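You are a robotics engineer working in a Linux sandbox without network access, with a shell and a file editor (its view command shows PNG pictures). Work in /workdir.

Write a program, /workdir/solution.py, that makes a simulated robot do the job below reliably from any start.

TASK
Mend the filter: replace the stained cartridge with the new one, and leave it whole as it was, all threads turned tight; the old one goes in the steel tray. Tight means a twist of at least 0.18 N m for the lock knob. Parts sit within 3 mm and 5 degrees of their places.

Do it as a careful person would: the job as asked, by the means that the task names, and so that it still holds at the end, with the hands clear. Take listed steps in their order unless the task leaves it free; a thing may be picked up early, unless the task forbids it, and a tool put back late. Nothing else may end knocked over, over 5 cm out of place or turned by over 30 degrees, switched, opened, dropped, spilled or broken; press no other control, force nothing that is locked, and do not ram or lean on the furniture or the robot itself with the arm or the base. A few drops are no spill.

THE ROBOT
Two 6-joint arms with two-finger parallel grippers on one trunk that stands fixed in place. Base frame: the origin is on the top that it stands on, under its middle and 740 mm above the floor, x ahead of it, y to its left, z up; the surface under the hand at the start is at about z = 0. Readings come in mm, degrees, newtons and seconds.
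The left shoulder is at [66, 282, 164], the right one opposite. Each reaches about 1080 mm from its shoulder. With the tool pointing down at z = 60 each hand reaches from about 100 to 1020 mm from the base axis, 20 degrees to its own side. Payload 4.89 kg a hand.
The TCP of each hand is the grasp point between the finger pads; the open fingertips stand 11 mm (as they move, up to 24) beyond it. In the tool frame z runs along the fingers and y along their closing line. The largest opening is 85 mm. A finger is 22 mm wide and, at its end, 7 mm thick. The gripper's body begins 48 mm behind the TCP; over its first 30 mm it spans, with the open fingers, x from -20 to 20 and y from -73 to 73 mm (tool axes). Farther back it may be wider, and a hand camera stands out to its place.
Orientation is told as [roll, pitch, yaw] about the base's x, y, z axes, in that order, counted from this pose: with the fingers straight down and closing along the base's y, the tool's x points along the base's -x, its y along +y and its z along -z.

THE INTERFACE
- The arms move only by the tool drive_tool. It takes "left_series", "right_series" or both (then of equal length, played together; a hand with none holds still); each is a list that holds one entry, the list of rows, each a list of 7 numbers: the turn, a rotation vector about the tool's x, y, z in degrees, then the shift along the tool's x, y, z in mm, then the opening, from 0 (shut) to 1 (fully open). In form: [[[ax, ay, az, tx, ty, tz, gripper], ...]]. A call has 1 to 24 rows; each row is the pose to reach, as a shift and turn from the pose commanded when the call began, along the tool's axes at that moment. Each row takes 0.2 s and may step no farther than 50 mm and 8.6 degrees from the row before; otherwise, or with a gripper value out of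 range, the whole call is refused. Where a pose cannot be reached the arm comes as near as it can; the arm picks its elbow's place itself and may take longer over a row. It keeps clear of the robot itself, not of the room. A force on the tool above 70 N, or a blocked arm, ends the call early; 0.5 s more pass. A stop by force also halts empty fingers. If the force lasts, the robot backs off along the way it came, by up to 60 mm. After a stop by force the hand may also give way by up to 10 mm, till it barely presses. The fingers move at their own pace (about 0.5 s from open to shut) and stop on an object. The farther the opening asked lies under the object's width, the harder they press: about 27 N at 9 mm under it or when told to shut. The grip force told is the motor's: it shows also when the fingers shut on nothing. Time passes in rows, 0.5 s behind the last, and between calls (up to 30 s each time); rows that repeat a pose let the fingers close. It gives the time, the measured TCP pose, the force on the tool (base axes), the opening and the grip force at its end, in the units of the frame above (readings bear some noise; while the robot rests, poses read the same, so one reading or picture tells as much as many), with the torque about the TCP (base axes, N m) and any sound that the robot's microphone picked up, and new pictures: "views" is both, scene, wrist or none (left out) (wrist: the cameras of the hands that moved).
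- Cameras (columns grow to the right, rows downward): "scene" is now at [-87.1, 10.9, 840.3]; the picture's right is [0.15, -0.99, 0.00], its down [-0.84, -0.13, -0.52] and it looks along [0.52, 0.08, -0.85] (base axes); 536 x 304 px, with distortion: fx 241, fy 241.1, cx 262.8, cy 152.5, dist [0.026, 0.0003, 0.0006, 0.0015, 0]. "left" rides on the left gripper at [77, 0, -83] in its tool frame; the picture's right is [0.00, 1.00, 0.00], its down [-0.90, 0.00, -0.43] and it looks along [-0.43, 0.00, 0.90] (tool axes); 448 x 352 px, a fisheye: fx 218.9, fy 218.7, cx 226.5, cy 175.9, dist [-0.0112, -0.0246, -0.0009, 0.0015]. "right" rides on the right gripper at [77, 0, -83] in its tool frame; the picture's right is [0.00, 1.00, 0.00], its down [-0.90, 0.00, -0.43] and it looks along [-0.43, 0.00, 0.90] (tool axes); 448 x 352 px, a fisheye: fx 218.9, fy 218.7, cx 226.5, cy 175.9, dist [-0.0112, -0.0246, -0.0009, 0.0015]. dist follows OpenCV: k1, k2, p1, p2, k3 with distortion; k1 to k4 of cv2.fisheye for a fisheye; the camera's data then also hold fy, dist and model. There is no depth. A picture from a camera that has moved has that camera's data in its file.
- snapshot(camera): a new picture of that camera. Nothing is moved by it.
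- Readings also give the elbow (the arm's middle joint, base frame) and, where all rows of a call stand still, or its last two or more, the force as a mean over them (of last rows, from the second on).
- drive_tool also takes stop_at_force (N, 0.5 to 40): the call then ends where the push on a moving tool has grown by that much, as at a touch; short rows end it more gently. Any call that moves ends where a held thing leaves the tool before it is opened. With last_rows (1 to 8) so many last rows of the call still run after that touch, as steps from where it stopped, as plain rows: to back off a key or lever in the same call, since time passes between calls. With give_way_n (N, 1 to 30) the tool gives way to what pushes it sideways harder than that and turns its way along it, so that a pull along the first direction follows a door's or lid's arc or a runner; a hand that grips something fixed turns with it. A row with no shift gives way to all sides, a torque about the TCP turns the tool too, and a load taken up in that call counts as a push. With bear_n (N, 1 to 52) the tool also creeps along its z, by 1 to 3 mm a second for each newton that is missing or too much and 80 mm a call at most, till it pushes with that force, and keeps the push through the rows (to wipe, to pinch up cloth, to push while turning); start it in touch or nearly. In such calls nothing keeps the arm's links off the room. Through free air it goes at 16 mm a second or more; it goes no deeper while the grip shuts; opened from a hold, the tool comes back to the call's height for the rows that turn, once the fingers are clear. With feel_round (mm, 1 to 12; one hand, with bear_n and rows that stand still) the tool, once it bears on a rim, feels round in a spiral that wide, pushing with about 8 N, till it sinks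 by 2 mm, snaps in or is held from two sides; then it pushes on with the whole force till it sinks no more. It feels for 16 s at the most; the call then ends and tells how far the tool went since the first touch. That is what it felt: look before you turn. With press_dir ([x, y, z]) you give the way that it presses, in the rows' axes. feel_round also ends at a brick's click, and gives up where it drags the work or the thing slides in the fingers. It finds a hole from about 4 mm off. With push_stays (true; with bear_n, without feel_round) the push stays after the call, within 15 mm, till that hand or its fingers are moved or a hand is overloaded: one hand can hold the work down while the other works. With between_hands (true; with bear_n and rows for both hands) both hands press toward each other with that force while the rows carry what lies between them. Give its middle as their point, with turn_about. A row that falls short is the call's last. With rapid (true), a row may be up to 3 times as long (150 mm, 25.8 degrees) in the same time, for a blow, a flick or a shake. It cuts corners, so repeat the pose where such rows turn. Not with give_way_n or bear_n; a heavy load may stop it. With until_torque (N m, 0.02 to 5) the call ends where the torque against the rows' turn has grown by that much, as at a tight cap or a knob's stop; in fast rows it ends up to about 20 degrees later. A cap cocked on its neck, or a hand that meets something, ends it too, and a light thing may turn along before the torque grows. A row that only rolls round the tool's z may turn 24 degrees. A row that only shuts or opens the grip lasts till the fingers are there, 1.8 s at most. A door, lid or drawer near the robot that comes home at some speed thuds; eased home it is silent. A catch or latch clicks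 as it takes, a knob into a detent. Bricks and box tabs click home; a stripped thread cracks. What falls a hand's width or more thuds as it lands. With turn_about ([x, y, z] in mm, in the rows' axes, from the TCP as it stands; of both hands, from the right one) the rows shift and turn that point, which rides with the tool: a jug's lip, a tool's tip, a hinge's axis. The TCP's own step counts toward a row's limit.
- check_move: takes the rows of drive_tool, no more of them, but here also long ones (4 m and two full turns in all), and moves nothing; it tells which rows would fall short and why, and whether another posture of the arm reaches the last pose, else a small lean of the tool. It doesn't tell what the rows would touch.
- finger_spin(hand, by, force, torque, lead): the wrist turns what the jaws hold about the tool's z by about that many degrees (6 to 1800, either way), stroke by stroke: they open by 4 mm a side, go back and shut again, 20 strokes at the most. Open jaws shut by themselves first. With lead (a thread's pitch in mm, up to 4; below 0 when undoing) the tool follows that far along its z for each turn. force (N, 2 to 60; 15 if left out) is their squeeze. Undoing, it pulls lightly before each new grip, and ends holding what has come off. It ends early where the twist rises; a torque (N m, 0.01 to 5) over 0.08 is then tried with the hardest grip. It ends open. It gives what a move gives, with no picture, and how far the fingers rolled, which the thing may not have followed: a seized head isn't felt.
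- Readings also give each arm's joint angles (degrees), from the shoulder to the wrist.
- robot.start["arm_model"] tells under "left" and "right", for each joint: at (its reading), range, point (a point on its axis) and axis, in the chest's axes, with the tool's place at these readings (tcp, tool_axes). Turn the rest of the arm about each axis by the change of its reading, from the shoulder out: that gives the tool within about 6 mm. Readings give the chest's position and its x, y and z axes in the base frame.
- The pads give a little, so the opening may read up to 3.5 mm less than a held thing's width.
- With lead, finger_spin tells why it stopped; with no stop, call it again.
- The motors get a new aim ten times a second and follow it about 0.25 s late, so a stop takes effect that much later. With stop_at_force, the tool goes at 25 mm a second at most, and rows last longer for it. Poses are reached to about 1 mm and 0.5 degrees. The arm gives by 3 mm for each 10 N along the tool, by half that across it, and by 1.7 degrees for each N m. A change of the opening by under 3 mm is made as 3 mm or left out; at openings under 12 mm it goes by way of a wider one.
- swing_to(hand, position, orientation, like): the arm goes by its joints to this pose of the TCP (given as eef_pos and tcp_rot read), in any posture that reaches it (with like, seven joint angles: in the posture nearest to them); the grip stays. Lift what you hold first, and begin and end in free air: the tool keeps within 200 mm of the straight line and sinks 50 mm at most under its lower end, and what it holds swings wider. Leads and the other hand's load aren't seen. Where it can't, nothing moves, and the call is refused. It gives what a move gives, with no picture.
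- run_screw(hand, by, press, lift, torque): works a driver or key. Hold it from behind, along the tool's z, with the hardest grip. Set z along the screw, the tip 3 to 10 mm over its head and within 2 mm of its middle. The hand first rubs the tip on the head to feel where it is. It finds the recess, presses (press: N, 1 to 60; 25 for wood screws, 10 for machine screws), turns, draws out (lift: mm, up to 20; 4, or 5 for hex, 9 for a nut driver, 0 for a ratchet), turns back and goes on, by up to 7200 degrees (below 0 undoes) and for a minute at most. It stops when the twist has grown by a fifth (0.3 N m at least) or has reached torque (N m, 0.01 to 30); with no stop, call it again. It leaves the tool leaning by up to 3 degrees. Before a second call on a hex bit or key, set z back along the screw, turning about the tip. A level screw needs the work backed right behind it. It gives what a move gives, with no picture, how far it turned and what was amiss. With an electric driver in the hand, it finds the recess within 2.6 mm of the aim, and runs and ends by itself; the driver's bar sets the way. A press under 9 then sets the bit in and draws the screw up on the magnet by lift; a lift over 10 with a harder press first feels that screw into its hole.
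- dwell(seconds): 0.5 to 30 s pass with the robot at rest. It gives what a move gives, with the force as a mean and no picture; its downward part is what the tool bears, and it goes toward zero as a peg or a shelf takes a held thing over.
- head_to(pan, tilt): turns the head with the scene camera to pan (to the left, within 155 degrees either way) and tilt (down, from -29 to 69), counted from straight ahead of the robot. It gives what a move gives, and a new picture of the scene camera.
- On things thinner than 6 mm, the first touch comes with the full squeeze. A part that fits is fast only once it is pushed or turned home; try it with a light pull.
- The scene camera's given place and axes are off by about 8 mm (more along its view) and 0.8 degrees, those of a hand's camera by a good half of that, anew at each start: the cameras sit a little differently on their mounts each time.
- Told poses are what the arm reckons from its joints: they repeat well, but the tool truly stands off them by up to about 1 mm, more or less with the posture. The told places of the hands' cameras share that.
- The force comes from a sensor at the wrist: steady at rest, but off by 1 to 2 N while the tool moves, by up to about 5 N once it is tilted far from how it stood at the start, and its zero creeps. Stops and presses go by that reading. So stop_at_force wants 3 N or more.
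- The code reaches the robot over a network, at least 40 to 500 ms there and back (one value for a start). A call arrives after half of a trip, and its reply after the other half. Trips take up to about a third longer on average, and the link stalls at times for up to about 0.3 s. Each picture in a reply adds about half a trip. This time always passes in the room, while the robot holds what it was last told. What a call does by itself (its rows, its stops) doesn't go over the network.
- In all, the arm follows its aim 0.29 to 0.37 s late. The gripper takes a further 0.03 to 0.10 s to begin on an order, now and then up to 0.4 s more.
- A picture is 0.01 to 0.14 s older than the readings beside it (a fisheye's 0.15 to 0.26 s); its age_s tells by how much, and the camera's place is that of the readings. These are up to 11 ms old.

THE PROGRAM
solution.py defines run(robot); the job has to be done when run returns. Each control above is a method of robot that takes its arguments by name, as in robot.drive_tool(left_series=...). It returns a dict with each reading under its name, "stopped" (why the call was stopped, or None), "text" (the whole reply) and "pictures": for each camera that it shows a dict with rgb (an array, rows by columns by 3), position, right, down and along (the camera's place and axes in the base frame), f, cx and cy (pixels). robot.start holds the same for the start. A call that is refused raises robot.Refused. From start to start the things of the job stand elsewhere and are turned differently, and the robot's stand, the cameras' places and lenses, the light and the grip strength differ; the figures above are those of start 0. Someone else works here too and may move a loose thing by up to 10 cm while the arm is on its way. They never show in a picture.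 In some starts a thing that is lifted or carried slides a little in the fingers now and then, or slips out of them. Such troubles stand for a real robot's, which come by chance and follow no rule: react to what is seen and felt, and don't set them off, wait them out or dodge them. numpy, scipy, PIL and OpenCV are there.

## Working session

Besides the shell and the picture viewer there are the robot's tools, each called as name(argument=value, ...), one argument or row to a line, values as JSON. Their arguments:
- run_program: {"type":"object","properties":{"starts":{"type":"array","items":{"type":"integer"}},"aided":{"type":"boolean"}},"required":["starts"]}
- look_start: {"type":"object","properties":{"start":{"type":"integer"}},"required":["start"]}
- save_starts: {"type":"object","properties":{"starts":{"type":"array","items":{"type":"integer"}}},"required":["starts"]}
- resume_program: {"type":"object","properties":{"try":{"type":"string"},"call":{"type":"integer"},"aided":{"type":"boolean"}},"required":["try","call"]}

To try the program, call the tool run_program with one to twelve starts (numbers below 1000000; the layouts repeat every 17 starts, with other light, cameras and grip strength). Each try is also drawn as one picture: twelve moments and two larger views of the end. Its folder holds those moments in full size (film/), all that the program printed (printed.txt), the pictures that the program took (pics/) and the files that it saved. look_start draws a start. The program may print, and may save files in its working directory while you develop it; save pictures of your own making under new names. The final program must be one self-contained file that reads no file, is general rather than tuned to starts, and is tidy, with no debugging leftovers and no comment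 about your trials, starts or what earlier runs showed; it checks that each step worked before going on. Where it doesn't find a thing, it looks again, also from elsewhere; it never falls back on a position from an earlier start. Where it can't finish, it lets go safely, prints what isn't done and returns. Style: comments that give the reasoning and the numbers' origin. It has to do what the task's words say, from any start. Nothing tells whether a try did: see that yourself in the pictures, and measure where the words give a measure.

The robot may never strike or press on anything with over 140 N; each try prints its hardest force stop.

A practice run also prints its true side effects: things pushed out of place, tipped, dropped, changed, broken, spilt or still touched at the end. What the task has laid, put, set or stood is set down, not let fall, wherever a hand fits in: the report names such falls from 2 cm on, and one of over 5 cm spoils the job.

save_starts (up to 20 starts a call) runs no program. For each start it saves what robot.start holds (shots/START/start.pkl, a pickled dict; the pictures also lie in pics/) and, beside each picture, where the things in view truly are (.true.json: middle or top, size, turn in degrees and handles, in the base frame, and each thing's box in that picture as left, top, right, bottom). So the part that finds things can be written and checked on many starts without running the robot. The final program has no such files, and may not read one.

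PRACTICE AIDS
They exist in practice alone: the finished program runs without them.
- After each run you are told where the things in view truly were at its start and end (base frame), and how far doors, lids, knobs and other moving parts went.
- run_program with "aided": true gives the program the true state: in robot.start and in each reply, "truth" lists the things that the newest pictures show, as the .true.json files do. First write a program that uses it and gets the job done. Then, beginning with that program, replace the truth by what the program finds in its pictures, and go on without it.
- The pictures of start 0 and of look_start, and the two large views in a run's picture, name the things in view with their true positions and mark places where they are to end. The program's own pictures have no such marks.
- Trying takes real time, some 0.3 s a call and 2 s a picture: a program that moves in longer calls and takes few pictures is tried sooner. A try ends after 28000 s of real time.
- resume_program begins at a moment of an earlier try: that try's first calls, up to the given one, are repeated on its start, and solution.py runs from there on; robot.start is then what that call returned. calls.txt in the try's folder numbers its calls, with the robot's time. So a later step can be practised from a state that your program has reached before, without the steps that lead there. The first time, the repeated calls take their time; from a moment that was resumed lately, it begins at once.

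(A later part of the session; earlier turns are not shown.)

```bash
cd /workdir && cat src/c_bench.py src/d_hand.py
```

```text
# ----------------------------------------------------------------------------------- room

def fingertip(width):
    """How far the fingertips stand beyond the TCP: the linkage swings them out as it shuts."""
    return np.interp(width, [0, 16, 33, 54, 70, 85], [24, 24, 23, 20.6, 17, 11])


def box(x, y, z, spacing=12):
    sides = [np.linspace(a, b, int(abs(b - a) / spacing) + 2) for a, b in (x, y, z)]
    return np.stack(np.meshgrid(*sides), -1).reshape(-1, 3)


def hand_points(width):
    """Points that fill the hand at this opening, in its own axes."""
    half, tip = width / 2, fingertip(width)
    finger = np.vstack([box((-11, 11), (half, half + 8), (tip, tip - 15)),
                        box((-12, 12), (half, half + 14), (tip - 15, tip - 37)),
                        box((-19, 19), (half, half + 28), (tip - 45, -48))])
    body = box((-40, 40), (-40, 40), (-78, -280), 20)
    return np.vstack([finger, finger * [1, -1, 1], body[np.hypot(body[:, 0], body[:, 1]) < 46],
                      box((-20, 20), (-half - 30, half + 30), (-48, -78), 15),  # palm and knuckles
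                      box((40, 97), (-20, 20), (-68, -110), 15)])               # camera


class Bench:
    """What stands where. Known things are sets of upright cylinders (x, y, radius, foot, top);
    everything else is the ground on which no picture showed bare bench."""

    def __init__(self, axis, spout):
        self.grid = Grid(axis - [330, 520], axis + [250, 520], 5)
        self.rest = None
        # Toward the spout's foot and to the left of that: the base with its lugs, the stack,
        # the spout's block, inlet and riser, its arch and its outlet.
        shape = [(0, 0, 63, 0, 24), (0, 72, 13, 0, 12), (0, -72, 13, 0, 12), (0, 0, 39, 0, 168),
                 (76, 0, 24, 0, 32), (76, 28, 12, 0, 24), (76, 0, 9, 0, 140), (76, -90, 10, 102, 140)]
        shape += [(76, side, 10, 125, 142) for side in range(-10, -90, -10)]
        self.things = {"filter": self.turned(shape, axis, spout)}

    @staticmethod
    def turned(shape, place, turn):
        shape = np.array(shape, float)
        shape[:, :2] = place + shape[:, :1] * heading(turn) + shape[:, 1:2] * heading(turn + 90)
        return shape

    def set_part(self, part, place):
        self.things[part] = self.turned([(0, 0, part.widest, 0, part.height)], place, 0)

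    def set_tray(self, place, turn):
        wall = [(TRAY_HALF, along, 5, 0, TRAY_RIM) for along in np.linspace(-60, 60, 11)]
        self.things["tray"] = np.vstack([self.turned(wall, place, turn + side) for side in range(0, 360, 90)])
        self.tray_floor = self.turned([(0, 0, TRAY_HALF, 0, TRAY_FLOOR)], place, 0)

    def map_rest(self, views):
        """Ground is free where any view shows bare bench or one of the known things on it."""
        free = np.zeros(self.grid.xy.shape[:2], bool)
        for view in views:
            explained = view.bare.astype(np.uint8)
            for x, y, radius, foot, top in np.vstack([*self.things.values(), self.tray_floor]):
                rim = [x, y] + (radius + 20) * heading(np.arange(0, 360, 30))  # 20: its shadow
                outline = view.project(np.vstack([at(rim, foot), at(rim, top)])).astype(np.int32)
                if foot == 0 and top < 40:  # a tall thing hides ground that other views must tell
                    cv2.fillConvexPoly(explained, cv2.convexHull(outline), 1)
            free |= view.sample(explained & view.lit, at(self.grid.xy, 0)) > 0.5
        for x, y, radius, foot, _ in np.vstack(list(self.things.values())):
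            free |= (apart(self.grid.xy, (x, y)) < radius + 22) & (foot == 0)
        free = ndimage.binary_closing(free, np.ones((5, 5)))  # what is under 25 wide is a shadow's edge
        self.rest = (ndimage.distance_transform_edt(free) - ndimage.distance_transform_edt(~free)) * self.grid.cell

    def is_ground(self, place):
        return self.rest is None or self.from_rest(place) > -30

    def from_rest(self, points):
        cells = np.moveaxis((points[..., None, :2] - self.grid.xy[0, 0]) / self.grid.cell, -1, 0)
        return ndimage.map_coordinates(self.rest, cells, order=1, mode="nearest")[..., 0]

    def clearance(self, points, without=None):
        """Each point's distance from everything but one part. The things of the other kits
        are up to 50 high and the leaflets lean back, so the rest is taken to narrow upward."""
        room = self.from_rest(points) + 0.35 * np.maximum(points[..., 2] - 50, 0)
        room = np.maximum(room, 12 + 0.2 * room)  # shadows widen things by 20: there it may go by feel
        for x, y, radius, foot, top in np.vstack([v for k, v in self.things.items() if k is not without]):
            beside = np.maximum(apart(points, (x, y)) - radius, 0)
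            over = np.maximum(np.maximum(points[..., 2] - top, foot - points[..., 2]), 0)
            room = np.minimum(room, np.hypot(beside, over))
        return room


# --------------------------------------------------------------------------------- moving

def tool_axes(yaw, lean=0.0, roll=0.0):
    """A lean tips the wrist toward the bearing yaw, which brings the camera over the fingers."""
    return Rotation.from_euler("xyz", [roll, lean, yaw], degrees=True).as_matrix() @ np.diag([-1.0, 1.0, -1.0])


Pose = namedtuple("Pose", "place yaw lean opening")


class Hand:
    """One arm. Rows count from the commanded pose, which the robot doesn't tell, so that is
    kept here as aim. Its yaw isn't wrapped: the wrist has under a full turn of travel."""

    ROLL = 162  # of the wrist's 175 degrees to either side

    def __init__(self, robot, side):
        self.robot, self.side, self.sign = robot, side, 1 if side == "left" else -1
        first_joint = robot.start["arm_model"][side]["point"][0]
        self.base = (robot.start["chest position"] + first_joint @ np.array(robot.start["chest axes"]))[:2]
        self.holds, self.heard = None, ""
        self.read(robot.start)
        self.aim = Pose(self.place, 0.0, 0.0, 85.0)
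        self.resync()

    def read(self, reply):
        def reading(name):
            return np.array(reply[f"{self.side}_{name}"], float)

        self.place, self.force, self.width = reading("eef_pos"), reading("contact_force"), reading("grip_width")
        self.twist, self.pictures = reading("moment")[2], reply.get("pictures")
        self.heard += "".join(line for line in reply["text"].splitlines() if line.startswith("heard"))
        roll, lean, yaw = reading("tcp_rot")
        joints = reading("joint angles")
        rough = self.sign * (joints[-1] - joints[0])
        self.axes, self.yaw = tool_axes(yaw, lean, roll), rough + wrap(yaw - rough)

    def resync(self, turn=True):
        """Take the commanded pose from the readings; the arm gives by 0.3 mm a newton along
        the tool and by half that across it."""
        give = self.axes @ ([0.15, 0.15, 0.3] * (self.force @ self.axes))
        self.aim = self.aim._replace(place=self.place - give)
        if turn:
            self.aim, self.aim_axes = self.aim._replace(yaw=self.yaw), self.axes

    def middle_yaw(self, place):
        """The yaw at which the wrist is in the middle of its travel, with the tool over place.
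        The wrist stands 133 mm beside the plane of the arm."""
        x, y = place[:2] - self.base
        return np.degrees(np.arctan2(y, x) + self.sign * np.arcsin(min(1, 133.3 / np.hypot(x, y))))

    def wrist_points(self, pose):
        """Points under the wrist's links, which come low when the hand leans. By the arm's model
        they run from 242 behind the TCP for 100 mm in the arm's plane, then 127 square to that."""
        along = tool_axes(pose.yaw, pose.lean)[:, 2]
        last = pose.place - 242 * along
        square = at(heading(self.middle_yaw(last) + 90), 0)
        link = np.cross(square, along)
        middle = last + 100 * link / np.linalg.norm(link)
        line = np.vstack([np.linspace(last, middle, 3), np.linspace(middle, middle + 127 * self.sign * square, 4)])
        return (line[:, None] + box((-50, 50), (-50, 50), (-65, 0), 50)).reshape(-1, 3)

    def reachable_yaw(self, yaw, place, most=ROLL):
        middle = self.middle_yaw(place)
        return middle + np.clip(wrap(yaw - middle), -most, most)

    def outside(self, places, radius=270):
        """Places moved out from the arm's base to where the upright tool reaches them."""
        places = np.array(places, float)
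        stretch = np.maximum(1, radius / apart(places, self.base))[..., None]
        places[..., :2] = self.base + (places[..., :2] - self.base) * stretch
        return places

    def line(self, start, end, step):
        """Poses from start to end, within a row's limits and not cutting close by the arm's base."""
        turn = np.hypot(end.yaw - start.yaw, end.lean - start.lean)
        count = int(max(1, np.ceil(np.linalg.norm(end.place - start.place) / step), np.ceil(turn / 8)))
        radius = min(270, apart(start.place, self.base), apart(end.place, self.base))
        while True:
            places = self.outside(np.linspace(start.place, end.place, count + 1), radius)
            if np.linalg.norm(np.diff(places, axis=0), axis=1).max() < 48:
                break
            count += 1
        yaws, leans = np.linspace(start.yaw, end.yaw, count + 1), np.linspace(start.lean, end.lean, count + 1)
        return [Pose(*pose, end.opening) for pose in zip(places, yaws, leans)][1:]

    def series(self, rows):
        return {f"{self.side}_series": [[[float(value) for value in row] for row in rows]]}

    def rows(self, poses):
        return [[*Rotation.from_matrix(self.aim_axes.T @ tool_axes(pose.yaw, pose.lean)).as_rotvec(degrees=True),
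                 *(pose.place - self.aim.place) @ self.aim_axes, min(1, pose.opening / 85)] for pose in poses]

    def can_reach(self, *ends):
        poses = [self.aim]
        for end in ends:
            poses += self.line(poses[-1], end, 45)
        poses = poses[::-1][::len(poses) // 24 + 1][::-1]
        return "fall short" not in self.robot.check_move(**self.series(self.rows(poses)))["text"]

    def drive(self, rows, end, **options):
        """One call, which should bring the hand to end. False if something stopped it on the way."""
        reply = self.robot.drive_tool(**self.series(rows), **options)
        self.read(reply)
        shifted = np.any(end.place != self.aim.place)
        self.aim, self.aim_axes = end, tool_axes(end.yaw, end.lean)
        stopped = reply["stopped"]
        turned_off = np.degrees(Rotation.from_matrix(self.axes.T @ self.aim_axes).magnitude())
        short = "bear_n" not in options and (np.linalg.norm(self.place - end.place) > 10 or turned_off > 4)
        if stopped or short or "bear_n" in options:
            self.resync(turn=turned_off > 0.5)
        elif shifted and np.linalg.norm(self.force) < 3:  # keeps aim from drifting off the true command
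            self.aim = end._replace(place=end.place + 0.35 * (self.place - end.place))
        if self.holds and self.width < 2 * self.holds.radius - 6:  # the pads give by 3.5 at most
            part, self.holds = self.holds, None
            raise Amiss(f"the {part.name} slipped out of the fingers")
        if (stopped and not options) or (short and not stopped):
            raise Trouble(f"the {self.side} arm didn't get to its aim ({stopped or 'out of reach'})")
        return not stopped

    def move(self, place=None, step=45, rest=0, stop_at_force=None, **changes):
        """Go straight to a pose; what isn't named stays. False if it touched something first."""
        end = self.aim._replace(place=self.aim.place if place is None else np.array(place, float), **changes)
        poses = self.line(self.aim, end, step) + [end] * rest
        options = {"stop_at_force": stop_at_force} if stop_at_force else {}
        return all(self.drive(self.rows(batch), batch[-1], **options)
                   for batch in (poses[i:i + 24] for i in range(0, len(poses), 24)))

    def to_height(self, z, **how):
        return self.move(at(self.aim.place, z), **how)

    def lower(self, z, step=10):
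        """Go down by feel; False if it touched. 4.5 N is clear of the sensor's 2 N in motion."""
        return z > self.aim.place[2] or self.to_height(z, stop_at_force=4.5, step=step)

    def touch(self, due, beyond):
        """Go down till it touches, in slow short rows near the height due. False if it doesn't."""
        return not (self.lower(due + 4) and self.lower(due - beyond, step=1.5))

    def settle(self, place):
        """In free air, nudge the hand till it is within its joints' half millimetre of play."""
        for _ in range(3):
            self.move(place)
            if apart(self.place, place) < 0.55:
                return

    def roll(self, by, pitch=0.0, step=23, **options):
        """Turn the upright tool counterclockwise, rising as a thread of that pitch would."""
        turns = np.linspace(0, by, int(np.ceil(abs(by) / step)) + 1)[1:]
        rows = [[0, 0, -turn, 0, 0, -pitch * turn / 360, min(1, self.aim.opening / 85)] for turn in turns]
        end = self.aim._replace(place=self.aim.place + [0, 0, pitch * by / 360], yaw=self.aim.yaw + by)
        return not rows or self.drive(rows, end, **options)

    def bear(self, force, **options):
        """Push along the fingers with this force, for some 3 s."""
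        self.drive(self.rows([self.aim] * 14), self.aim, bear_n=force, **options)

    def open(self, opening):
        self.holds = None
        self.move(opening=min(opening, 85))

    def grip(self, part, widest=None):
        """Shut the fingers and tell whether they stopped on something of the part's width."""
        self.move(opening=0, rest=1)
        self.holds = part if 2 * part.radius - 4 < self.width < 2 * (widest or part.radius) + 4 else None
        return self.holds is part

    def pull(self):
        """Tell whether the held thing is fast: if it is, 3 mm of pull take about 8 N."""
        place, force = self.aim.place, self.force[2]
        self.move(place + [0, 0, 3])
        fast = self.force[2] < force - 3
        self.move(place)
        return fast

    def picture(self):
        """A still row comes first, as the arm lags and a picture is older than its readings."""
        self.drive(self.rows([self.aim]), self.aim, views="wrist")
        return self.pictures[self.side]
```

```bash
cd /workdir && cat src/e_job.py
```

```text
def grasp_at(point, part, yaw, lean):
    """The pose that brings the fingertips to point, or their lower corner if the hand leans.
    A finger is 22 wide; the opening leaves 11 mm of room to each side of the part."""
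    across, _, along = tool_axes(yaw, lean).T
    place = point - fingertip(2 * part.radius) * along + 11 * np.sign(lean) * across
    return Pose(place, yaw, lean, min(2 * part.radius + 22, 85))


def grasp_standing(part, foot=np.zeros(3), yaw=0, lean=0):
    return grasp_at(foot + [0, 0, part.grip[1 if lean else 0]], part, yaw, lean)


def depth(part, lean=0):
    """The TCP's height over the foot of a part in its grip."""
    return grasp_standing(part, lean=lean).place[2]


def stand_off(grasp):
    """Where the hand takes its last look at a part, the fingers still clear of it: over it or,
    leaning, beside it."""
    return grasp.place + (at(70 * heading(grasp.yaw), 0) if grasp.lean else [0, 0, 36])


# -------------------------------------------------------------------------------- the job

class Job:
    # Round the filter. The camera rides 77 behind the TCP and the gripper hides what lies far
    # ahead, so the first six see all the bench within reach. The others are for a second look.
    LOOKOUTS = [(120, 220), (120, 0), (120, -220), (-20, -200), (-20, 0), (-20, 200),
                (50, 340), (50, 110), (50, -110), (50, -300)]

    def __init__(self, robot):
        self.robot = robot
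        self.hands = [Hand(robot, "left"), Hand(robot, "right")]
        self.hand = self.hands[0]
        self.calibration = Calibration()
        self.on_rod = {part: part.seat for part in (OLD, COLLAR, HOUSING, KNOB)}  # the heights of their feet
        self.places = {}                # of the other parts: the middles of their feet
        self.axis = self.tray = self.bench = None
        self.home_yaw = 0.0             # keeps the fingers and the camera away from the spout
        self.off_centre = 0.0           # the held part's bore, along the tool's x
        self.as_gripped = None          # its picture just after the grip, and its bore in that

    # Looking about

    def travel(self, place, z, yaw=None, **changes):
        """Rise to z if the hand is lower, then cross to place."""
        hand = self.hand
        if hand.aim.place[2] < z - 1:
            hand.to_height(z)
        hand.move(at(place, z), yaw=hand.reachable_yaw(self.home_yaw if yaw is None else yaw, place), **changes)

    def look(self):
        return View(self.hand.picture(), self.calibration.mount)

    def look_from(self, place, z=LOOKOUT):
        self.travel(self.hand.outside(place), z, 0, lean=0, opening=85)
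        return self.look()

    def make_room(self, place, gap):
        """The idle hand steps aside, by no more than the gap, as a wall may be near."""
        idle, = (hand for hand in self.hands if hand is not self.hand)
        x, y, z = idle.aim.place
        aside = idle.sign * min(idle.sign * place[1] + gap, abs(idle.base[1]))
        if idle.sign * (aside - y) > 0:
            idle.move(idle.outside([x, aside, max(z, LOOKOUT)]))

    def find_filter(self):
        """Look down on each lead in the first pictures, then along the bench."""
        grid = Grid((150, -950), (600, 950), 3)

        def leads(view):
            return grid.peaks(filter_score(view, grid), 0.4, 60)

        first = [lead for picture in self.robot.start["pictures"].values() for lead in leads(View(picture))]
        side = 1 if self.robot.start["head pan, tilt"][0] >= 0 else -1
        stations = [place for _, place in sorted(first, key=lambda lead: -lead[0])]
        stations += [np.array([360.0, side * y]) for y in (450, 150, 750, -150, -450, -750)]
        while stations:
            station = stations.pop(0)
            stations = [place for place in stations if apart(place, station) > 40]
            self.hand = min(self.hands, key=lambda hand: apart(hand.base, station))
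            self.make_room(station, 300)
            view = self.look_from(station)
            for score, place in leads(view):
                self.axis = fit_knob(view, place, top_of(KNOB)) if score > 0.5 else None
                if self.axis is not None and apart(self.axis, station) < 60:
                    self.calibration.add(KNOB, view, at(self.axis, top_of(KNOB)), 1.5)
                    return
                if self.axis is not None:
                    stations.insert(0, self.axis)
        raise Trouble("the filter isn't to be seen")

    def calibrate(self, mark, z, sight, error):
        """Look at one mark from four sides; sight finds it in a view."""
        hand = self.hand
        middle = hand.middle_yaw(hand.place)
        for turn in (135, 45, -45, -135):
            if hand.can_reach(hand.aim._replace(yaw=middle + turn)):
                hand.roll(middle + turn - hand.aim.yaw)
                view = self.look()
                place = sight(view)
                if place is not None:
                    self.calibration.add(mark, view, at(place, z), error)
        self.calibration.solve()

    def survey(self):
        """Find the filter's axis and spout, the tray, the new cartridge and the free bench."""
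        self.find_filter()
        self.make_room(self.axis, 490)  # the parts stand up to 250 from the filter, and a wrist is wide
        self.travel(self.axis, top_of(KNOB) + 100)
        self.calibrate(KNOB, top_of(KNOB), lambda view: fit_knob(view, self.axis, top_of(KNOB)), 0.5)
        self.axis = self.calibration.marks[KNOB][:2]
        views = []
        for offset in self.LOOKOUTS:
            views.append(self.look_from(self.axis + offset))
            if len(views) >= 6:
                self.home_yaw = spout_bearing(views, self.axis)
                self.bench = Bench(self.axis, self.home_yaw)
                if self.spot_tray(views) and self.spot(NEW, views, self.axis, 450):
                    self.bench.map_rest(views)
                    return
        raise Trouble("the steel tray or the new cartridge isn't to be seen")

    def spot_tray(self, views, empty=True):
        """The tray's outline scores 0.6 and more, the print on the leaflets half of that."""
        near, reach = (self.axis, [300, 480]) if self.tray is None else (self.tray, [200, 200])
        score, place, turn = find_tray(views, Grid(near - reach, near + reach, 3), empty)
        if score > 0.4:
            self.tray = place
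            self.bench.set_tray(place, turn)
        return score > 0.4

    def note(self, part, place):
        in_tray = apart(place, self.tray) < TRAY_HALF
        self.places[part] = at(place, TRAY_FLOOR if in_tray else 0)
        self.bench.set_part(part, place[:2])

    def forget(self, part):
        self.places.pop(part, None)
        self.bench.things.pop(part, None)

    def spot(self, part, views, near, reach):
        """Note the place that the views agree on best, if they show the part at all. The
        leaflets show pictures of the parts, so only places on the bench count."""
        hits = [(score, place) for view in views for score, place in find_upright(view, part, near[:2], reach)
                if apart(place, self.axis) > 60 and self.bench.is_ground(place)]
        if hits:
            scores, places = map(np.array, zip(*hits))
            weights = max(scores * (apart(places[:, None], places) < 15), key=sum)
            self.note(part, weights @ places / weights.sum())
        return bool(hits)

    def locate(self, part):
        """Look where the part was last, and 100 mm round it in case it was moved."""
        last = self.places[part]
        if not self.spot(part, [self.look_from(last, TRAVEL + part.height)], last, 130):
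            self.forget(part)
            raise Amiss(f"the {part.name} isn't standing where it was")

    def search(self, part, near):
        """Find a part however it rests: look near a place, then all round, and make sure from
        three sides close by. Gives its middle and the direction of its top."""
        cells = self.bench.grid.xy[::2, ::2]
        for station in [near] + [self.axis + offset for offset in self.LOOKOUTS]:
            view = self.look_from(station, TRAVEL + part.height if station is near else LOOKOUT)
            likely = ((view.sample(view.lit & ~view.bare, at(cells, part.widest)) > 0.5) & (apart(cells, view.eye) < 260)
                      & (self.bench.clearance(at(cells, 0)) > 5))
            score, middle, top = find_pose([view], part, cells[likely]) if likely.any() else (0, None, None)
            if score > 0.4:
                views = list(self.close_views(part, middle)) or [view]
                score, middle, top = find_pose(views, part, Grid(middle - 10, middle + 11, 5).xy.reshape(-1, 2))
                if score > 0.4:
                    return middle, top
        raise Trouble(f"the {part.name} is nowhere in sight")

    def close_views(self, part, middle):
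        place = at(self.hand.outside(middle), max(part.height, 2 * part.widest) + 45)
        for first in (0, 120, 240):
            pose = self.choose([Pose(place, self.home_yaw + first + turn, 0, 85) for turn in (-30, 0, 30)])
            if pose:
                self.travel(place, TRAVEL, pose.yaw)
                self.hand.lower(place[2])
                yield self.look()

    # Parts on the bench

    def choose(self, poses, entry=lambda pose: pose.place, part=None):
        """The best of these poses that the hand has room for and can reach, or None. It comes
        straight down to the entry of a pose, and on from there to the part."""
        hand, options = self.hand, []
        for pose in poses:
            pose = pose._replace(yaw=hand.reachable_yaw(pose.yaw, pose.place, 180))
            body = hand_points(pose.opening) @ tool_axes(pose.yaw, pose.lean).T
            if pose.lean:
                body = np.vstack([body, hand.wrist_points(pose) - pose.place])
            way = np.vstack([np.linspace(pose.place, entry(pose), 3),
                             np.linspace(entry(pose), at(entry(pose), TRAVEL), 7)[1:]])
            room = self.bench.clearance(way[:, None] + body, without=part).min()
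            if room > 8 and abs(pose.yaw - hand.middle_yaw(pose.place)) < hand.ROLL:
                options.append((min(room, 25) - abs(pose.lean) - abs(wrap(pose.yaw - self.home_yaw)) / 30, pose))
        for _, pose in sorted(options, key=lambda option: -option[0]):
            way = (at(entry(pose), TRAVEL), entry(pose), pose.place)
            if hand.can_reach(*[pose._replace(place=place, opening=0) for place in way]):
                return pose
        return None

    def plan(self, part, foot, *leans):
        """The pose for gripping a part that stands with its foot at this place, or None."""
        yaws = self.home_yaw + np.arange(0, 360, 15)
        return self.choose([grasp_standing(part, foot, yaw, lean) for lean in leans for yaw in yaws], stand_off, part)

    def back_off(self, grasp):
        self.hand.move(stand_off(grasp))
        self.hand.to_height(TRAVEL)

    def approach(self, part, grasp):
        """Come to the stand-off by feel. Gives the part's bore as seen from there, or None."""
        foot = self.places[part]
        self.travel(stand_off(grasp), TRAVEL, grasp.yaw, lean=grasp.lean, opening=grasp.opening)
        return find_bore(self.look(), part, foot[:2], 12, foot[2]) if self.hand.lower(stand_off(grasp)[2]) else None

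    def close_in(self, part, grasp):
        """Come in by feel and grip. False, with the hand up again, if the part isn't there."""
        hand, floor, bore = self.hand, self.places[part][2], self.approach(part, grasp)
        if bore is None:
            hand.to_height(TRAVEL)
            return False
        grasp = grasp_standing(part, at(bore, floor), grasp.yaw, grasp.lean)
        hand.move(stand_off(grasp))
        if hand.move(grasp.place, step=10, stop_at_force=4.5):
            if hand.grip(part):
                if grasp.lean:
                    return True
                view = self.look()
                gripped = fit_hole(view, part, hand.place, floor + part.height)
                if gripped is not None and apart(gripped, hand.place) < 4:
                    self.off_centre = (bore - hand.place[:2]) @ hand.axes[:2, 0]
                    self.as_gripped = view.picture, gripped, floor + part.height
                    return True
            hand.open(grasp.opening)
        self.back_off(grasp)
        return False

    def pick(self, part):
        """Take a part from the bench and lift it to the carrying height. The hand leans only
        where it can't come from above: under the spout, or close to the arm's own base."""
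        hand = self.hand
        for _ in range(3):
            self.locate(part)
            grasp = self.plan(part, self.places[part], 0) or self.plan(part, self.places[part], 30, 42, 55)
            if grasp is None:
                raise Trouble(f"no way to grip the {part.name} is clear")
            if self.close_in(part, grasp):
                self.forget(part)
                if grasp.lean:  # out sideways, just off the bench
                    hand.to_height(grasp.place[2] + 8)
                    hand.move(stand_off(grasp) + [0, 0, 8], step=15)
                hand.to_height(CARRY + depth(part, grasp.lean), step=20)
                return
        self.forget(part)
        raise Amiss(f"the {part.name} can't be gripped as it stands")

    def set_down(self, part, foot):
        """Stand the held part at this place by feel. False if the hand has no room there, or
        if it meets something higher or lower than a slide in the fingers would explain."""
        hand, pose = self.hand, self.plan(part, foot, self.hand.aim.lean)
        if pose is None:
            return False
        height = CARRY + depth(part, pose.lean)
        aside = stand_off(pose) if pose.lean else pose.place
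        self.travel(aside, height, pose.yaw)
        if hand.lower(pose.place[2] + 12) and hand.move(at(pose.place, hand.aim.place[2]), stop_at_force=4.5):
            if hand.touch(pose.place[2], beyond=12):
                hand.open(pose.opening)
                hand.move(stand_off(pose))
                bore = find_bore(self.look(), part, foot[:2], 15, foot[2])
                if bore is None:
                    raise Amiss(f"the {part.name} doesn't stand where it was set down")
                self.note(part, bore)
                return True
        hand.move(at(aside, pose.place[2] + 25))
        hand.to_height(height)
        return False

    def free_places(self, part):
        """Places near the filter with room for a part, the best first. 70 mm are enough for the
        hand; 350 from the arm's base leaves it within reach even if someone moves it."""
        grid = self.bench.grid
        room = self.bench.clearance(at(grid.xy, 0), without=part) - part.widest
        reach = apart(grid.xy, self.hand.base)
        merit = 200 + np.minimum(room, 70) - 0.15 * (apart(grid.xy, self.axis) + np.maximum(350 - reach, 0))
        usable = (room > 15) & (reach > 270) & (apart(grid.xy, (0, 0)) > 250)  # clear of the arm's base and the trunk
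        return [at(place, 0) for _, place in grid.peaks(merit * usable, 1, 40, most=10)]

    def park(self, part):
        for place in self.free_places(part):
            if (not self.hand.aim.lean or self.plan(part, place, 0)) and self.set_down(part, place):
                return
        raise Trouble(f"there is no room to put the {part.name} down")

    def bring_out(self, part):
        """Only an upright hand puts a part on the rod, so one that it can't get at is moved first."""
        if not self.plan(part, self.places[part], 0):
            self.pick(part)
            self.park(part)

    # Parts that have fallen over

    def grip_fallen(self, part, grasp, entry):
        """Its width depends on how it rests, so anything between its least and its most will do."""
        hand = self.hand
        self.travel(entry, TRAVEL, grasp.yaw, lean=grasp.lean, opening=grasp.opening)
        if hand.lower(entry[2] + 5):
            hand.lower(entry[2], step=2)
            hand.move(at(grasp.place, hand.aim.place[2]), step=5, stop_at_force=4.5)
            if hand.grip(part, part.widest):
                return hand.to_height(CARRY + depth(part), step=20)
        raise Amiss(f"the fallen {part.name} isn't between the fingers")

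    def lay_down(self, part, height, lean, room_to_lean=None):
        """Put the held part on free bench by feel, with the fingertips about this high."""
        hand = self.hand
        for place in self.free_places(part._replace(widest=max(part.widest, part.height / 2))):
            pose = self.choose([grasp_at(at(place, height), part, yaw, room_to_lean or lean) for yaw in range(0, 360, 15)])
            if pose:
                pose = grasp_at(at(place, height), part, pose.yaw, lean)
                self.travel(pose.place, hand.aim.place[2], pose.yaw, lean=lean)
                hand.touch(pose.place[2] + 6, beyond=20)
                hand.open(2 * part.widest + 16)
                return hand.to_height(TRAVEL, step=20)
        raise Trouble(f"there is no room to put the {part.name} down")

    def quarter_turn(self, part, middle, top):
        """Turn a part about the fingers' closing line: one that lies comes to stand, one on its
        head comes to lie. The hand leans by 50 one way to grip and by 40 the other way to let go,
        the camera on the low side for the lesser lean. Where it has no room to lean toward a
        lying part's top, it only moves that part from above."""
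        lies = abs(top[2]) < 0.7
        along = part.grip[1] + 10  # the fingers' upper corner then comes to where it grips a standing part
        hold = middle + (along - part.height / 2) * top if lies else middle
        hold = at(hold, max(hold[2] - 14, 3))
        bearing = np.degrees(np.arctan2(top[1], top[0]))

        def entry(pose):
            return pose.place + 15 * at(top, 0)

        grasp = self.choose([grasp_at(hold, part, bearing + turn + flip, lean)
                             for turn in ([0] if lies else range(0, 360, 15))
                             for flip, lean in ((0, 50), (180, -40))], entry)
        if grasp:
            self.grip_fallen(part, grasp, entry(grasp))
            return self.lay_down(part, max((along if lies else part.widest) - 14, 3), -40 if grasp.lean > 0 else 50)
        grasp = self.choose([grasp_at(hold, part, bearing + turn, 0) for turn in range(0, 360, 180 if lies else 15)], entry)
        if grasp is None:
            raise Trouble(f"no way to grip the fallen {part.name} is clear")
        self.grip_fallen(part, grasp, entry(grasp))
        self.lay_down(part, hold[2], 0, 50 if abs(wrap(grasp.yaw - bearing)) < 90 else -40)

    def stand_up(self, part, near):
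        for _ in range(6):
            middle, top = self.search(part, near)
            if top[2] > 0.7:
                return self.note(part, middle)
            self.quarter_turn(part, middle, top)
            near = self.hand.place
        raise Trouble(f"the {part.name} can't be stood up")

    # Parts on the rod

    def feel_for(self, part):
        """With a fingertip to each side of the rod, feel whether the part is on it, and how high."""
        hand, gap = self.hand, 16
        self.travel(self.axis, TRAVEL, lean=0, opening=gap)
        self.on_rod.pop(part, None)
        if hand.touch(top_of(part) + fingertip(gap), beyond=8):
            self.on_rod[part] = hand.place[2] - fingertip(gap) - part.height
        hand.to_height(TRAVEL)

    def grip_on_rod(self, part):
        hand, z = self.hand, max(self.on_rod[part] + depth(part), PALM_ON_ROD + 2)
        self.travel(self.axis, TRAVEL, lean=0, opening=grasp_standing(part).opening)
        if hand.touch(z, beyond=0) or not hand.grip(part):
            raise Amiss(f"the {part.name} isn't on the rod as it should be")

    def regrip_knob(self, turn):
        """Grip the knob anew, with the wrist this far from the middle of its travel. Gives
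        the twist that the sensor reads with nothing in the hand."""
        hand = self.hand
        hand.open(46)
        hand.roll(hand.middle_yaw(self.axis) + turn - hand.aim.yaw)
        zero = hand.twist
        if not hand.grip(KNOB):
            raise Amiss("the lock knob isn't between the fingers")
        return zero

    def centre_on_knob(self):
        """The arm gives, so a grip on the fixed knob draws the TCP onto the axis along the
        closing line. Two grips square to each other fix the axis better than the camera does."""
        hand = self.hand
        for turn in (0, -90):
            self.regrip_knob(turn)
            closing = hand.axes[:2, 1]
            self.axis = self.axis + closing * ((hand.place[:2] - self.axis) @ closing)
        hand.open(46)
        hand.move(at(self.axis, hand.aim.place[2]))

    def unscrew(self):
        """The thread has about seven turns."""
        hand = self.hand
        for _ in range(12):
            self.regrip_knob(-hand.ROLL)
            hand.roll(2 * hand.ROLL, PITCH)
            if not hand.pull():
                return
        raise Trouble("the lock knob doesn't come off")

    def take_off(self, part):
        self.grip_on_rod(part)
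        if part is KNOB:
            if self.on_rod[part] < part.seat + part.short / 2:
                self.centre_on_knob()
            self.unscrew()
        if not self.hand.to_height(CARRY + depth(part), stop_at_force=35):  # more than a push fit holds
            raise Amiss(f"the {part.name} sticks")
        del self.on_rod[part]

    def remove(self, part):
        if part in self.on_rod:
            self.take_off(part)
            self.park(part)

    def calibrate_on(self, part):
        """The housing's black bore in white is the sharpest mark there is."""
        self.bring_out(part)
        bore = self.approach(part, self.plan(part, self.places[part], 0))
        if bore is None:
            self.forget(part)
            raise Amiss(f"the {part.name} isn't standing where it was")
        self.calibrate(part, part.height, lambda view: find_bore(view, part, bore, 8), 0.1)

    def discard(self, part):
        """Stand the old cartridge in the tray and see that it is in there."""
        if part in self.on_rod:
            self.take_off(part)
        else:
            self.pick(part)
        if not self.set_down(part, at(self.tray, TRAY_FLOOR)):
            self.park(part)
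        views = [self.look_from(self.tray + offset) for offset in ((40, -90), (40, 90))]
        if not self.spot_tray(views, empty=False):
            views += [self.look_from(self.axis + offset) for offset in self.LOOKOUTS]
            if not self.spot_tray(views, empty=False):
                raise Trouble("the steel tray isn't to be seen any more")
        if apart(self.places[part], self.tray) > TRAY_HALF - 10:
            raise Amiss(f"the {part.name} isn't in the tray")

    def hold_over_rod(self, part):
        """Bring the bore over the rod's tip, and see that the part hasn't slid in the fingers."""
        hand = self.hand
        self.travel(self.axis, CARRY + depth(part))
        picture, bore, z = self.as_gripped
        now = fit_hole(View(dict(picture, rgb=hand.picture()["rgb"]), self.calibration.mount), part, bore, z)
        if now is None or apart(now, bore) > 0.8:  # the bores leave 1 mm round the rod
            raise Amiss(f"the {part.name} slid in the fingers")
        aim = at(self.axis - self.off_centre * hand.axes[:2, 0], ROD_TIP + depth(part) + 4)
        if hand.lower(aim[2]):
            hand.settle(aim)

    def slide_down(self, part):
        """Lower the part along the rod to where it rests. Where it catches, feel round."""
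        hand, due = self.hand, part.seat + part.short + depth(part)
        for _ in range(3):
            if hand.lower(due + 4):
                hand.touch(due, beyond=min(3, due - PALM_ON_ROD - 0.5))
                return
            hand.bear(10, feel_round=4)
        raise Amiss(f"the {part.name} doesn't go down the rod")

    def snap_home(self):
        """Push fits take 6 to 30 N. The collar snaps as it goes home and pops as it comes out."""
        hand = self.hand
        for force in (26, 38):
            hand.bear(force)
            hand.to_height(hand.place[2] + 0.5)
            if hand.heard.rfind("snap") > hand.heard.rfind("pop"):
                return

    def tighten(self):
        """Turn on in small steps till the knob has borne the twist twice: a single reading may
        be 0.15 off, as the pads ride on its lobes. False if it still turns freely."""
        hand = self.hand
        zero, borne = self.regrip_knob(60), 0
        for _ in range(24):
            hand.roll(-5, PITCH)
            borne += hand.twist - zero >= TIGHT
            if borne == 2:
                return True
        return False

    def screw_on(self):
        """Start the thread under a light push, and try it with a pull. It runs with 0.05 N m;
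        a rise by twice that tells that the knob has landed."""
        hand, taken = self.hand, False
        for stroke in range(16):
            self.regrip_knob(hand.ROLL)
            if not taken:
                hand.to_height(hand.place[2] - 1)
            landed = not hand.roll(-2 * hand.ROLL, PITCH, step=14, until_torque=0.1)
            taken = taken or hand.pull()
            if not taken and stroke == 2:
                hand.to_height(CARRY + depth(KNOB))
                raise Amiss("the lock knob's thread doesn't take")
            if taken and landed and self.tighten():
                return
        raise Trouble("the lock knob doesn't get tight")

    def install(self, part):
        hand = self.hand
        if part in self.on_rod:
            self.grip_on_rod(part)
        else:
            self.pick(part)
            if hand.aim.lean:
                self.park(part)
                self.pick(part)
            self.hold_over_rod(part)
        self.slide_down(part)
        if part is COLLAR:
            self.snap_home()
        if part is KNOB:
            self.screw_on()
        hand.open(grasp_standing(part).opening)
        self.feel_for(part)
        if part not in self.on_rod:
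            raise Amiss(f"the {part.name} isn't on the rod")
        if self.on_rod[part] > part.seat + 2:
            self.take_off(part)
            raise Amiss(f"the {part.name} didn't go home")

    # When something is amiss

    def let_go(self):
        """Leave what is held on the rod if it is on there, else on the bench, and rise clear."""
        hand, part = self.hand, self.hand.holds
        if part:
            rest = depth(part, hand.aim.lean)
            if apart(hand.place, self.axis) < 10 and hand.place[2] - rest < ROD_TIP - 6:
                hand.lower(max(part.seat + rest, PALM_ON_ROD + 2))
            else:
                hand.to_height(CARRY + rest)
                self.park(part)
        hand.open(hand.width + 22)
        hand.to_height(max(hand.place[2], TRAVEL))

    def recover(self, part):
        """Find out where a part has got to, and stand it up if it fell over."""
        near = self.hand.place
        self.let_go()
        if part not in self.places:
            if part is not NEW or OLD not in self.on_rod:
                self.feel_for(part)
            if part not in self.on_rod:
                self.stand_up(part, near)

    def attempt(self, step, part):
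        for tries in range(8):
            try:
                if tries:
                    self.recover(part)
                return step(part) if part else step()
            except Amiss as mishap:
                print(f"Trying again: {mishap}.")
        raise Trouble("it keeps going amiss")


def run(robot):
    job = Job(robot)
    steps = [("find the filter, the tray and the new cartridge", job.survey, None),
             ("get at the new cartridge", job.bring_out, NEW),
             ("take off the lock knob", job.remove, KNOB),
             ("take off the housing", job.remove, HOUSING),
             ("check the camera on the housing", job.calibrate_on, HOUSING),
             ("take off the sealing collar", job.remove, COLLAR),
             ("put the stained cartridge in the steel tray", job.discard, OLD),
             ("put in the new cartridge", job.install, NEW),
             ("press on the sealing collar", job.install, COLLAR),
             ("put on the housing", job.install, HOUSING),
             ("screw the lock knob tight", job.install, KNOB)]
    try:
        while steps:
            job.attempt(*steps[0][1:])
            steps.pop(0)
        print("Done: the filter is whole and tight, with the new cartridge in it and the old one in the tray.")
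    except (Trouble, robot.Refused) as trouble:
        print(f"Stopped: {trouble}. Not done: {'; '.join(name for name, *_ in steps)}.")
        try:
            job.let_go()
        except (Trouble, robot.Refused) as further:
            print(f"The hand isn't clear: {further}.")
```

```bash
cd /workdir && cat dev/harness.py && cat dev/x_fell.py && ls dev runs | head -120
```

```text
# ======================================================================= development harness
import pickle as _pk, sys as _sys, time as _time, builtins as _bi
np.set_printoptions(precision=2, suppress=True, linewidth=200)
def _log(*a):
    with open('log.txt', 'a') as f: _bi.print(*a, file=f)
def print(*a):
    _bi.print(*a); _log('PRINT', *a)
_SKIP = {'drive', '<genexpr>', '_w', 'call', '<lambda>', '<listcomp>', 'attempt', 'run', '_chain', 'move', 'to_height'}
def _chain():
    f, out = _sys._getframe(1), []
    while f and f.f_code.co_name != 'run':
        if f.f_code.co_name not in _SKIP: out.append(f.f_code.co_name)
        f = f.f_back
    return '/'.join(out[::-1])
def _fmt(v):
    if isinstance(v, Part): return v.name
    if isinstance(v, (View, Grid, Job, Hand, Calibration, Bench)): return ''
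    if isinstance(v, Pose): return f'Pose({v.place},{v.yaw:.0f},{v.lean:.0f},{v.opening:.0f})'
    if isinstance(v, np.ndarray) and v.size > 12: return f'<{len(v)}>'
    if isinstance(v, (list, tuple)): return '[' + ' '.join(x for x in map(_fmt, v) if x) + ']'
    if isinstance(v, (float, np.floating)): return f'{v:.2f}'
    if callable(v): return ''
    return str(v)
def _trace(fn):
    def _w(*a, **k):
        r = fn(*a, **k); _log('   #', fn.__name__, _fmt(a), '->', _fmt(r)); return r
    _w.__name__ = fn.__name__
    return _w
for _n in 'fit_hole fit_knob find_upright find_tray spout_bearing find_pose'.split(): globals()[_n] = _trace(globals()[_n])
Job.plan = _trace(Job.plan); Job.note = _trace(Job.note)
def _after(cls, name, what):
    fn = getattr(cls, name)
    def _w(self, *a, **k):
        r = fn(self, *a, **k); _log('   ##', name, _fmt(a), what(self, *a), _fmt(r)); return r
    setattr(cls, name, _w)
_after(Calibration, 'solve', lambda s: f'{s.mount} {[_fmt(v) for v in s.marks.values()]} n={len(s.sightings)}')
_after(Job, 'centre_on_knob', lambda s: s.axis)
_after(Job, 'feel_for', lambda s, p: _fmt(s.on_rod.get(p, np.nan) - p.seat))
_after(Job, 'close_in', lambda s, *a: _fmt(s.off_centre))
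_after(Job, 'tighten', lambda s: s.hand.twist)
_after(Job, 'survey', lambda s: _pk.dump((s.bench.rest, s.bench.grid.xy, list(s.bench.things.values())), open('bench.pk', 'wb')))
_NAMES = ('lock knob', 'filter housing', 'sealing collar', 'stained cartridge', 'new cartridge', 'steel tray')
HOOK = None
_JOB = []
_after(Job, '__init__', lambda s, r: _JOB.append(s))
def _held(r, h):
    part = _JOB and _JOB[0].hand.holds
    for t in r.get('truth') or []:
        if part and t['name'].endswith(part.name):
            return f"HELD {part.name.split()[0]} {np.round(np.array(t['centre']) - r[h+'_eef_pos'], 1).tolist()} tilt {t.get('tilt')}"
    return ''
class _Proxy:
    def __init__(s, robot): s._r = robot; s.n = 0; s.calls = 0; s.start = robot.start; s.Refused = robot.Refused
    def __getattr__(s, name):
        fn = getattr(s._r, name)
        def call(**k):
            where = _chain()
            if HOOK: HOOK(s, name, k, where)
            r = fn(**k); s.calls += 1
            h = 'right' if 'right_series' in k or k.get('hand') == 'right' else 'left'
            if name == 'check_move':
                _log(f'{s.calls:4d}', where, r['text'].replace('\n', ' | ')[:110]); return r
            st = r['stopped'] or ''
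            if "row's line" in st: st = 'TOUCH'
            more = [l for l in r['text'].split('\n') if l and not l.startswith(('left', 'right', 'chest', 'head', 't:', 'stop', 'pict', 'hardest'))]
            _log(f"{s.calls:4d} {where} t={r['t']} p={r[h+'_eef_pos']} r={r[h+'_tcp_rot']} F={r[h+'_contact_force']} M={r[h+'_moment'][2]} w={r[h+'_grip_width']} {st}", more or '', _held(r, h))
            for cam, pic in (r.get('pictures') or {}).items():
                s.n += 1; tag = f"{s.n:02d}_" + '-'.join(w for w in where.split('/') if w not in ('look', 'picture', 'look_from'))[-30:]
                _pk.dump(dict(pic=pic, p=np.array(r[h+'_eef_pos']), rot=r[h+'_tcp_rot'], w=r[h+'_grip_width'], truth=r.get('truth')), open(tag + '.pkl', 'wb'))
                _log('   PIC', tag, *[f"{t['name'].split()[0]}:{[int(c) for c in t['centre']]}{'/tilt%d' % t['tilt'] if t.get('tilt') else ''}" for t in r.get('truth') or [] if t['name'] in _NAMES])
            return r
        return call
_run = run
def run(robot):
    _run(_Proxy(robot))

_TRUTH = {}
_old_getattr = _Proxy.__getattr__
def _ga(s, name):
    fn = _old_getattr(s, name)
    def call(**k):
        r = fn(**k)
        for t in r.get('truth') or []:
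            if t['name'] in _NAMES: _TRUTH[t['name']] = t
        return r
    return call
_Proxy.__getattr__ = _ga
def _true(part): return next(t for n, t in _TRUTH.items() if n.endswith(part.name))
def _fell(job, part):
    """lays a standing part down; gives its true top direction"""
    job.locate(part); foot = job.places[part]
    g = job.plan(part, foot, -40) if 0 else job.plan(part, foot, 50)
    if not g: print('cannot fell', part.name); return None
    job.close_in(part, g); a = job.hand.axes; job.forget(part)
    job.hand.to_height(CARRY + depth(part), step=20)
    keep = {}; o0 = job.hand.open
    job.hand.open = lambda w: (keep.update(b=job.hand.axes), o0(w))[1]
    try: job.lay_down(part, max(part.widest - 14, 3), -40)
    finally: del job.hand.open
    return keep['b'] @ a.T @ [0, 0, 1.]
def run(robot):
    robot = _Proxy(robot); job = Job(robot)
    job.attempt(job.survey, None); job.attempt(job.bring_out, NEW)
    for part in (KNOB, HOUSING, COLLAR, OLD): job.attempt(job.remove, part)
    for part in (KNOB, COLLAR, NEW, OLD, HOUSING):
        try:
            top = _fell(job, part)
            if top is None: continue
            for k in range(5 if part.height < 20 else 2):
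                m, u = job.search(part, job.hand.place)
                t = _true(part); _log('   FALLEN', part.name, t['centre'], t['tilt'], 'top', top)
                print(part.name[:9], k, 'true', t['tilt'], np.round(top, 1), 'seen', np.round(u, 1), np.round(m - t['centre'], 1))
                if t['tilt'] < 20: job.note(part, m); break
                told = np.array([0, 0, -1.]) if t['tilt'] > 160 else (-top if k == 0 and part.height < 20 else top)
                if t['tilt'] < 160 and part is COLLAR: told = u * np.sign(u[:2] @ told[:2])
                keep = {}
                g0, o0 = job.hand.grip, job.hand.open
                job.hand.grip = lambda *p: (keep.update(a=job.hand.axes), g0(*p))[1]
                job.hand.open = lambda w: (keep.update(b=job.hand.axes), o0(w))[1]
                try: job.quarter_turn(part, np.array(t['centre'], float), told)
                finally: del job.hand.grip, job.hand.open
                top = keep['b'] @ keep['a'].T @ top
        except Trouble as e:
            print(part.name, 'TROUBLE', e); job.hand.open(85); job.hand.to_height(TRAVEL)
dev:
aided1.py
aided2.py
bm.py
build.sh
cam.py
data.py
harness.py
lib0.py
lib1.py
mont.py
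pm.py
posetest.py
remap.py
slides.py
x_fell.py
zoom.py

runs:
002_start0
003_start0
004_start0
005_start0
006_start0
007_start0
008_start0
009_start0
010_start0
011_start0
012_start0
013_start5
014_start1
014_start10
014_start11
014_start12
014_start14
014_start15
014_start16
014_start2
014_start3
014_start4
014_start7
014_start8
015_start17
015_start18
015_start19
015_start20
015_start21
015_start25
015_start27
015_start28
015_start29
015_start31
015_start32
015_start33
016_start0
017_start0
017_start5
017_start6
018_start0
018_start6
019_start6
020_start1
020_start13
020_start14
020_start2
020_start3
020_start4
020_start7
020_start9
021_start1
021_start10
021_start11
021_start12
021_start13
021_start14
021_start15
021_start16
021_start4
021_start5
021_start7
021_start8
022_start15
022_start7
023_start16
023_start3
```

```bash
cd /workdir && cat dev/posetest.py dev/pm.py dev/zoom.py; ls runs/023*/ | head -80; diff <(cat src_021/e_job.py) <(cat src/e_job.py) | wc -l
```

```text
import pickle,glob,numpy as np,re,sys,os,time
exec(''.join(open(f'/workdir/src/{n}.py').read() for n in ['a_head','b_vision','c_bench','d_hand','e_job']))
np.set_printoptions(precision=2,suppress=True)
def load(d,nums):
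    L=open(d+'/log.txt').read(); mount=np.array(re.findall(r'## solve \[\] \[(.*?)\]',L)[-1].split(),float)
    D=[pickle.load(open(glob.glob(f'{d}/{n:02d}_*.pkl')[0],'rb')) for n in nums]
    return [View(x['pic'],mount) for x in D],D
A,B='runs/022_start15','runs/022_start7'
for d,nums,part,top in [(A,[22],KNOB,'up'),(A,[23,24,25],KNOB,(-.97,-.26)),(A,[26,27,28],KNOB,'inv'),(A,[29,30,31],KNOB,'inv'),(B,[22,23,24],COLLAR,(1,0)),(B,[21],COLLAR,'up'),(A,[35,36,37],OLD,(-.7,-.7)),(A,[38,39,40],OLD,'up'),(A,[34,35],NEW,'?'),(A,[33],NEW,'up'),('runs/021_start10',[16],HOUSING,(.5,.87)),(A,[41],HOUSING,'up')]:
    V,D=load(d,nums); T=[t for t in D[0]['truth'] if t['name'].endswith(part.name)][0]; c=np.array(T['centre'])
    t=time.time(); g=Grid(c[:2]-123,c[:2]+130,10).xy; g=g[V[0].sample(V[0].bare,at(g,part.widest))<.5]
    s,m,u=find_pose(V[:1],part,g); t1=time.time()-t
    s2,m2,u2=find_pose(V,part,Grid(m[:2]-8,m[:2]+9,4).xy.reshape(-1,2))
    print(part.name[:7],top,len(g),f'{t1:.1f}s {s:.2f}',m-c,u,f'| {s2:.2f}',m2-c,u2)
import sys,pickle,glob,numpy as np,cv2
from PIL import Image, ImageDraw
# pm.py out scale cols crop(u0,v0,u1,v1|-) pkls...
out,sc,cols,crop=sys.argv[1],float(sys.argv[2]),int(sys.argv[3]),sys.argv[4]; ims=[]
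for f in sys.argv[5:]:
    d=pickle.load(open(f,'rb')); im=Image.fromarray(d['pic']['rgb']).rotate(180)
    if crop!='-': im=im.crop(eval(crop))
    im=im.resize((int(im.width*sc),int(im.height*sc)),Image.LANCZOS)
    ImageDraw.Draw(im).text((3,3),f.replace('runs/','')[-34:],fill=(255,255,0)); ims.append(im)
w=max(i.width for i in ims);h=max(i.height for i in ims)
W=Image.new('RGB',(w*min(cols,len(ims)),h*((len(ims)+cols-1)//cols)))
for k,i in enumerate(ims): W.paste(i,(w*(k%cols),h*(k//cols)))
W.save(out)
import sys,pickle,numpy as np,cv2
from PIL import Image, ImageDraw
exec(''.join(open(f'/workdir/src/{n}.py').read() for n in ['a_head','b_vision']))
# zoom.py out name half cols pkls
out,name,half,cols=sys.argv[1],sys.argv[2],int(sys.argv[3]),int(sys.argv[4]); ims=[]
for f in sys.argv[5:]:
    d=pickle.load(open(f,'rb')); T=[t for t in d['truth'] if name in t['name']]
    if not T: continue
    v=View(d['pic']); u=v.project(np.array(T[0]['centre'],float)); h=half/v.pixel_size(np.array(T[0]['centre'],float))
    im=Image.fromarray(d['pic']['rgb']).crop((int(u[0]-h),int(u[1]-h),int(u[0]+h),int(u[1]+h))).rotate(180).resize((230,230),Image.LANCZOS)
    ImageDraw.Draw(im).text((3,3),f.split('/')[-1][:2]+f" tilt {T[0]['tilt']}",fill=(255,0,0)); ims.append(im)
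W=Image.new('RGB',(230*min(cols,len(ims)),230*((len(ims)+cols-1)//cols)))
for k,i in enumerate(ims): W.paste(i,(230*(k%cols),230*(k//cols)))
W.save(out)
runs/023_start16/:
01_survey-find_filter.pkl
02_survey-calibrate.pkl
03_survey-calibrate.pkl
04_survey-calibrate.pkl
05_survey-calibrate.pkl
06_survey.pkl
07_survey.pkl
08_survey.pkl
09_survey.pkl
10_survey.pkl
11_survey.pkl
12_remove-park-set_down.pkl
13_remove-park-set_down.pkl
14_remove-park-set_down.pkl
15_remove-park-set_down.pkl
16__fell-locate.pkl
17__fell-locate.pkl
18__fell-locate.pkl
19__fell-close_in-approach.pkl
20_search.pkl
21_search-close_views.pkl
22_search-close_views.pkl
23_search-close_views.pkl
24_search.pkl
25_search-close_views.pkl
26_search-close_views.pkl
27__fell-locate.pkl
28__fell-close_in-approach.pkl
29_search.pkl
30_search-close_views.pkl
31_search-close_views.pkl
32_search.pkl
33_search-close_views.pkl
34_search-close_views.pkl
35_search-close_views.pkl
36__fell-locate.pkl
37__fell-close_in-approach.pkl
38_search.pkl
39_search-close_views.pkl
40_search-close_views.pkl
41_search.pkl
42_search-close_views.pkl
43_search-close_views.pkl
44_search-close_views.pkl
45_search.pkl
46_search-close_views.pkl
47_search-close_views.pkl
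48_search-close_views.pkl
49_search.pkl
50_search-close_views.pkl
bench.pk
calls.txt
film
film.png
log.txt
pics
printed.txt
solution.py

runs/023_start3/:
01_survey-find_filter.pkl
02_survey-calibrate.pkl
03_survey-calibrate.pkl
04_survey-calibrate.pkl
05_survey.pkl
06_survey.pkl
07_survey.pkl
08_survey.pkl
09_survey.pkl
10_survey.pkl
11_remove-park-set_down.pkl
12_remove-park-set_down.pkl
13_remove-park-set_down.pkl
14_remove-park-set_down.pkl
15__fell-locate.pkl
16__fell-locate.pkl
17__fell-locate.pkl
18__fell-locate.pkl
19__fell-close_in-approach.pkl
368
```

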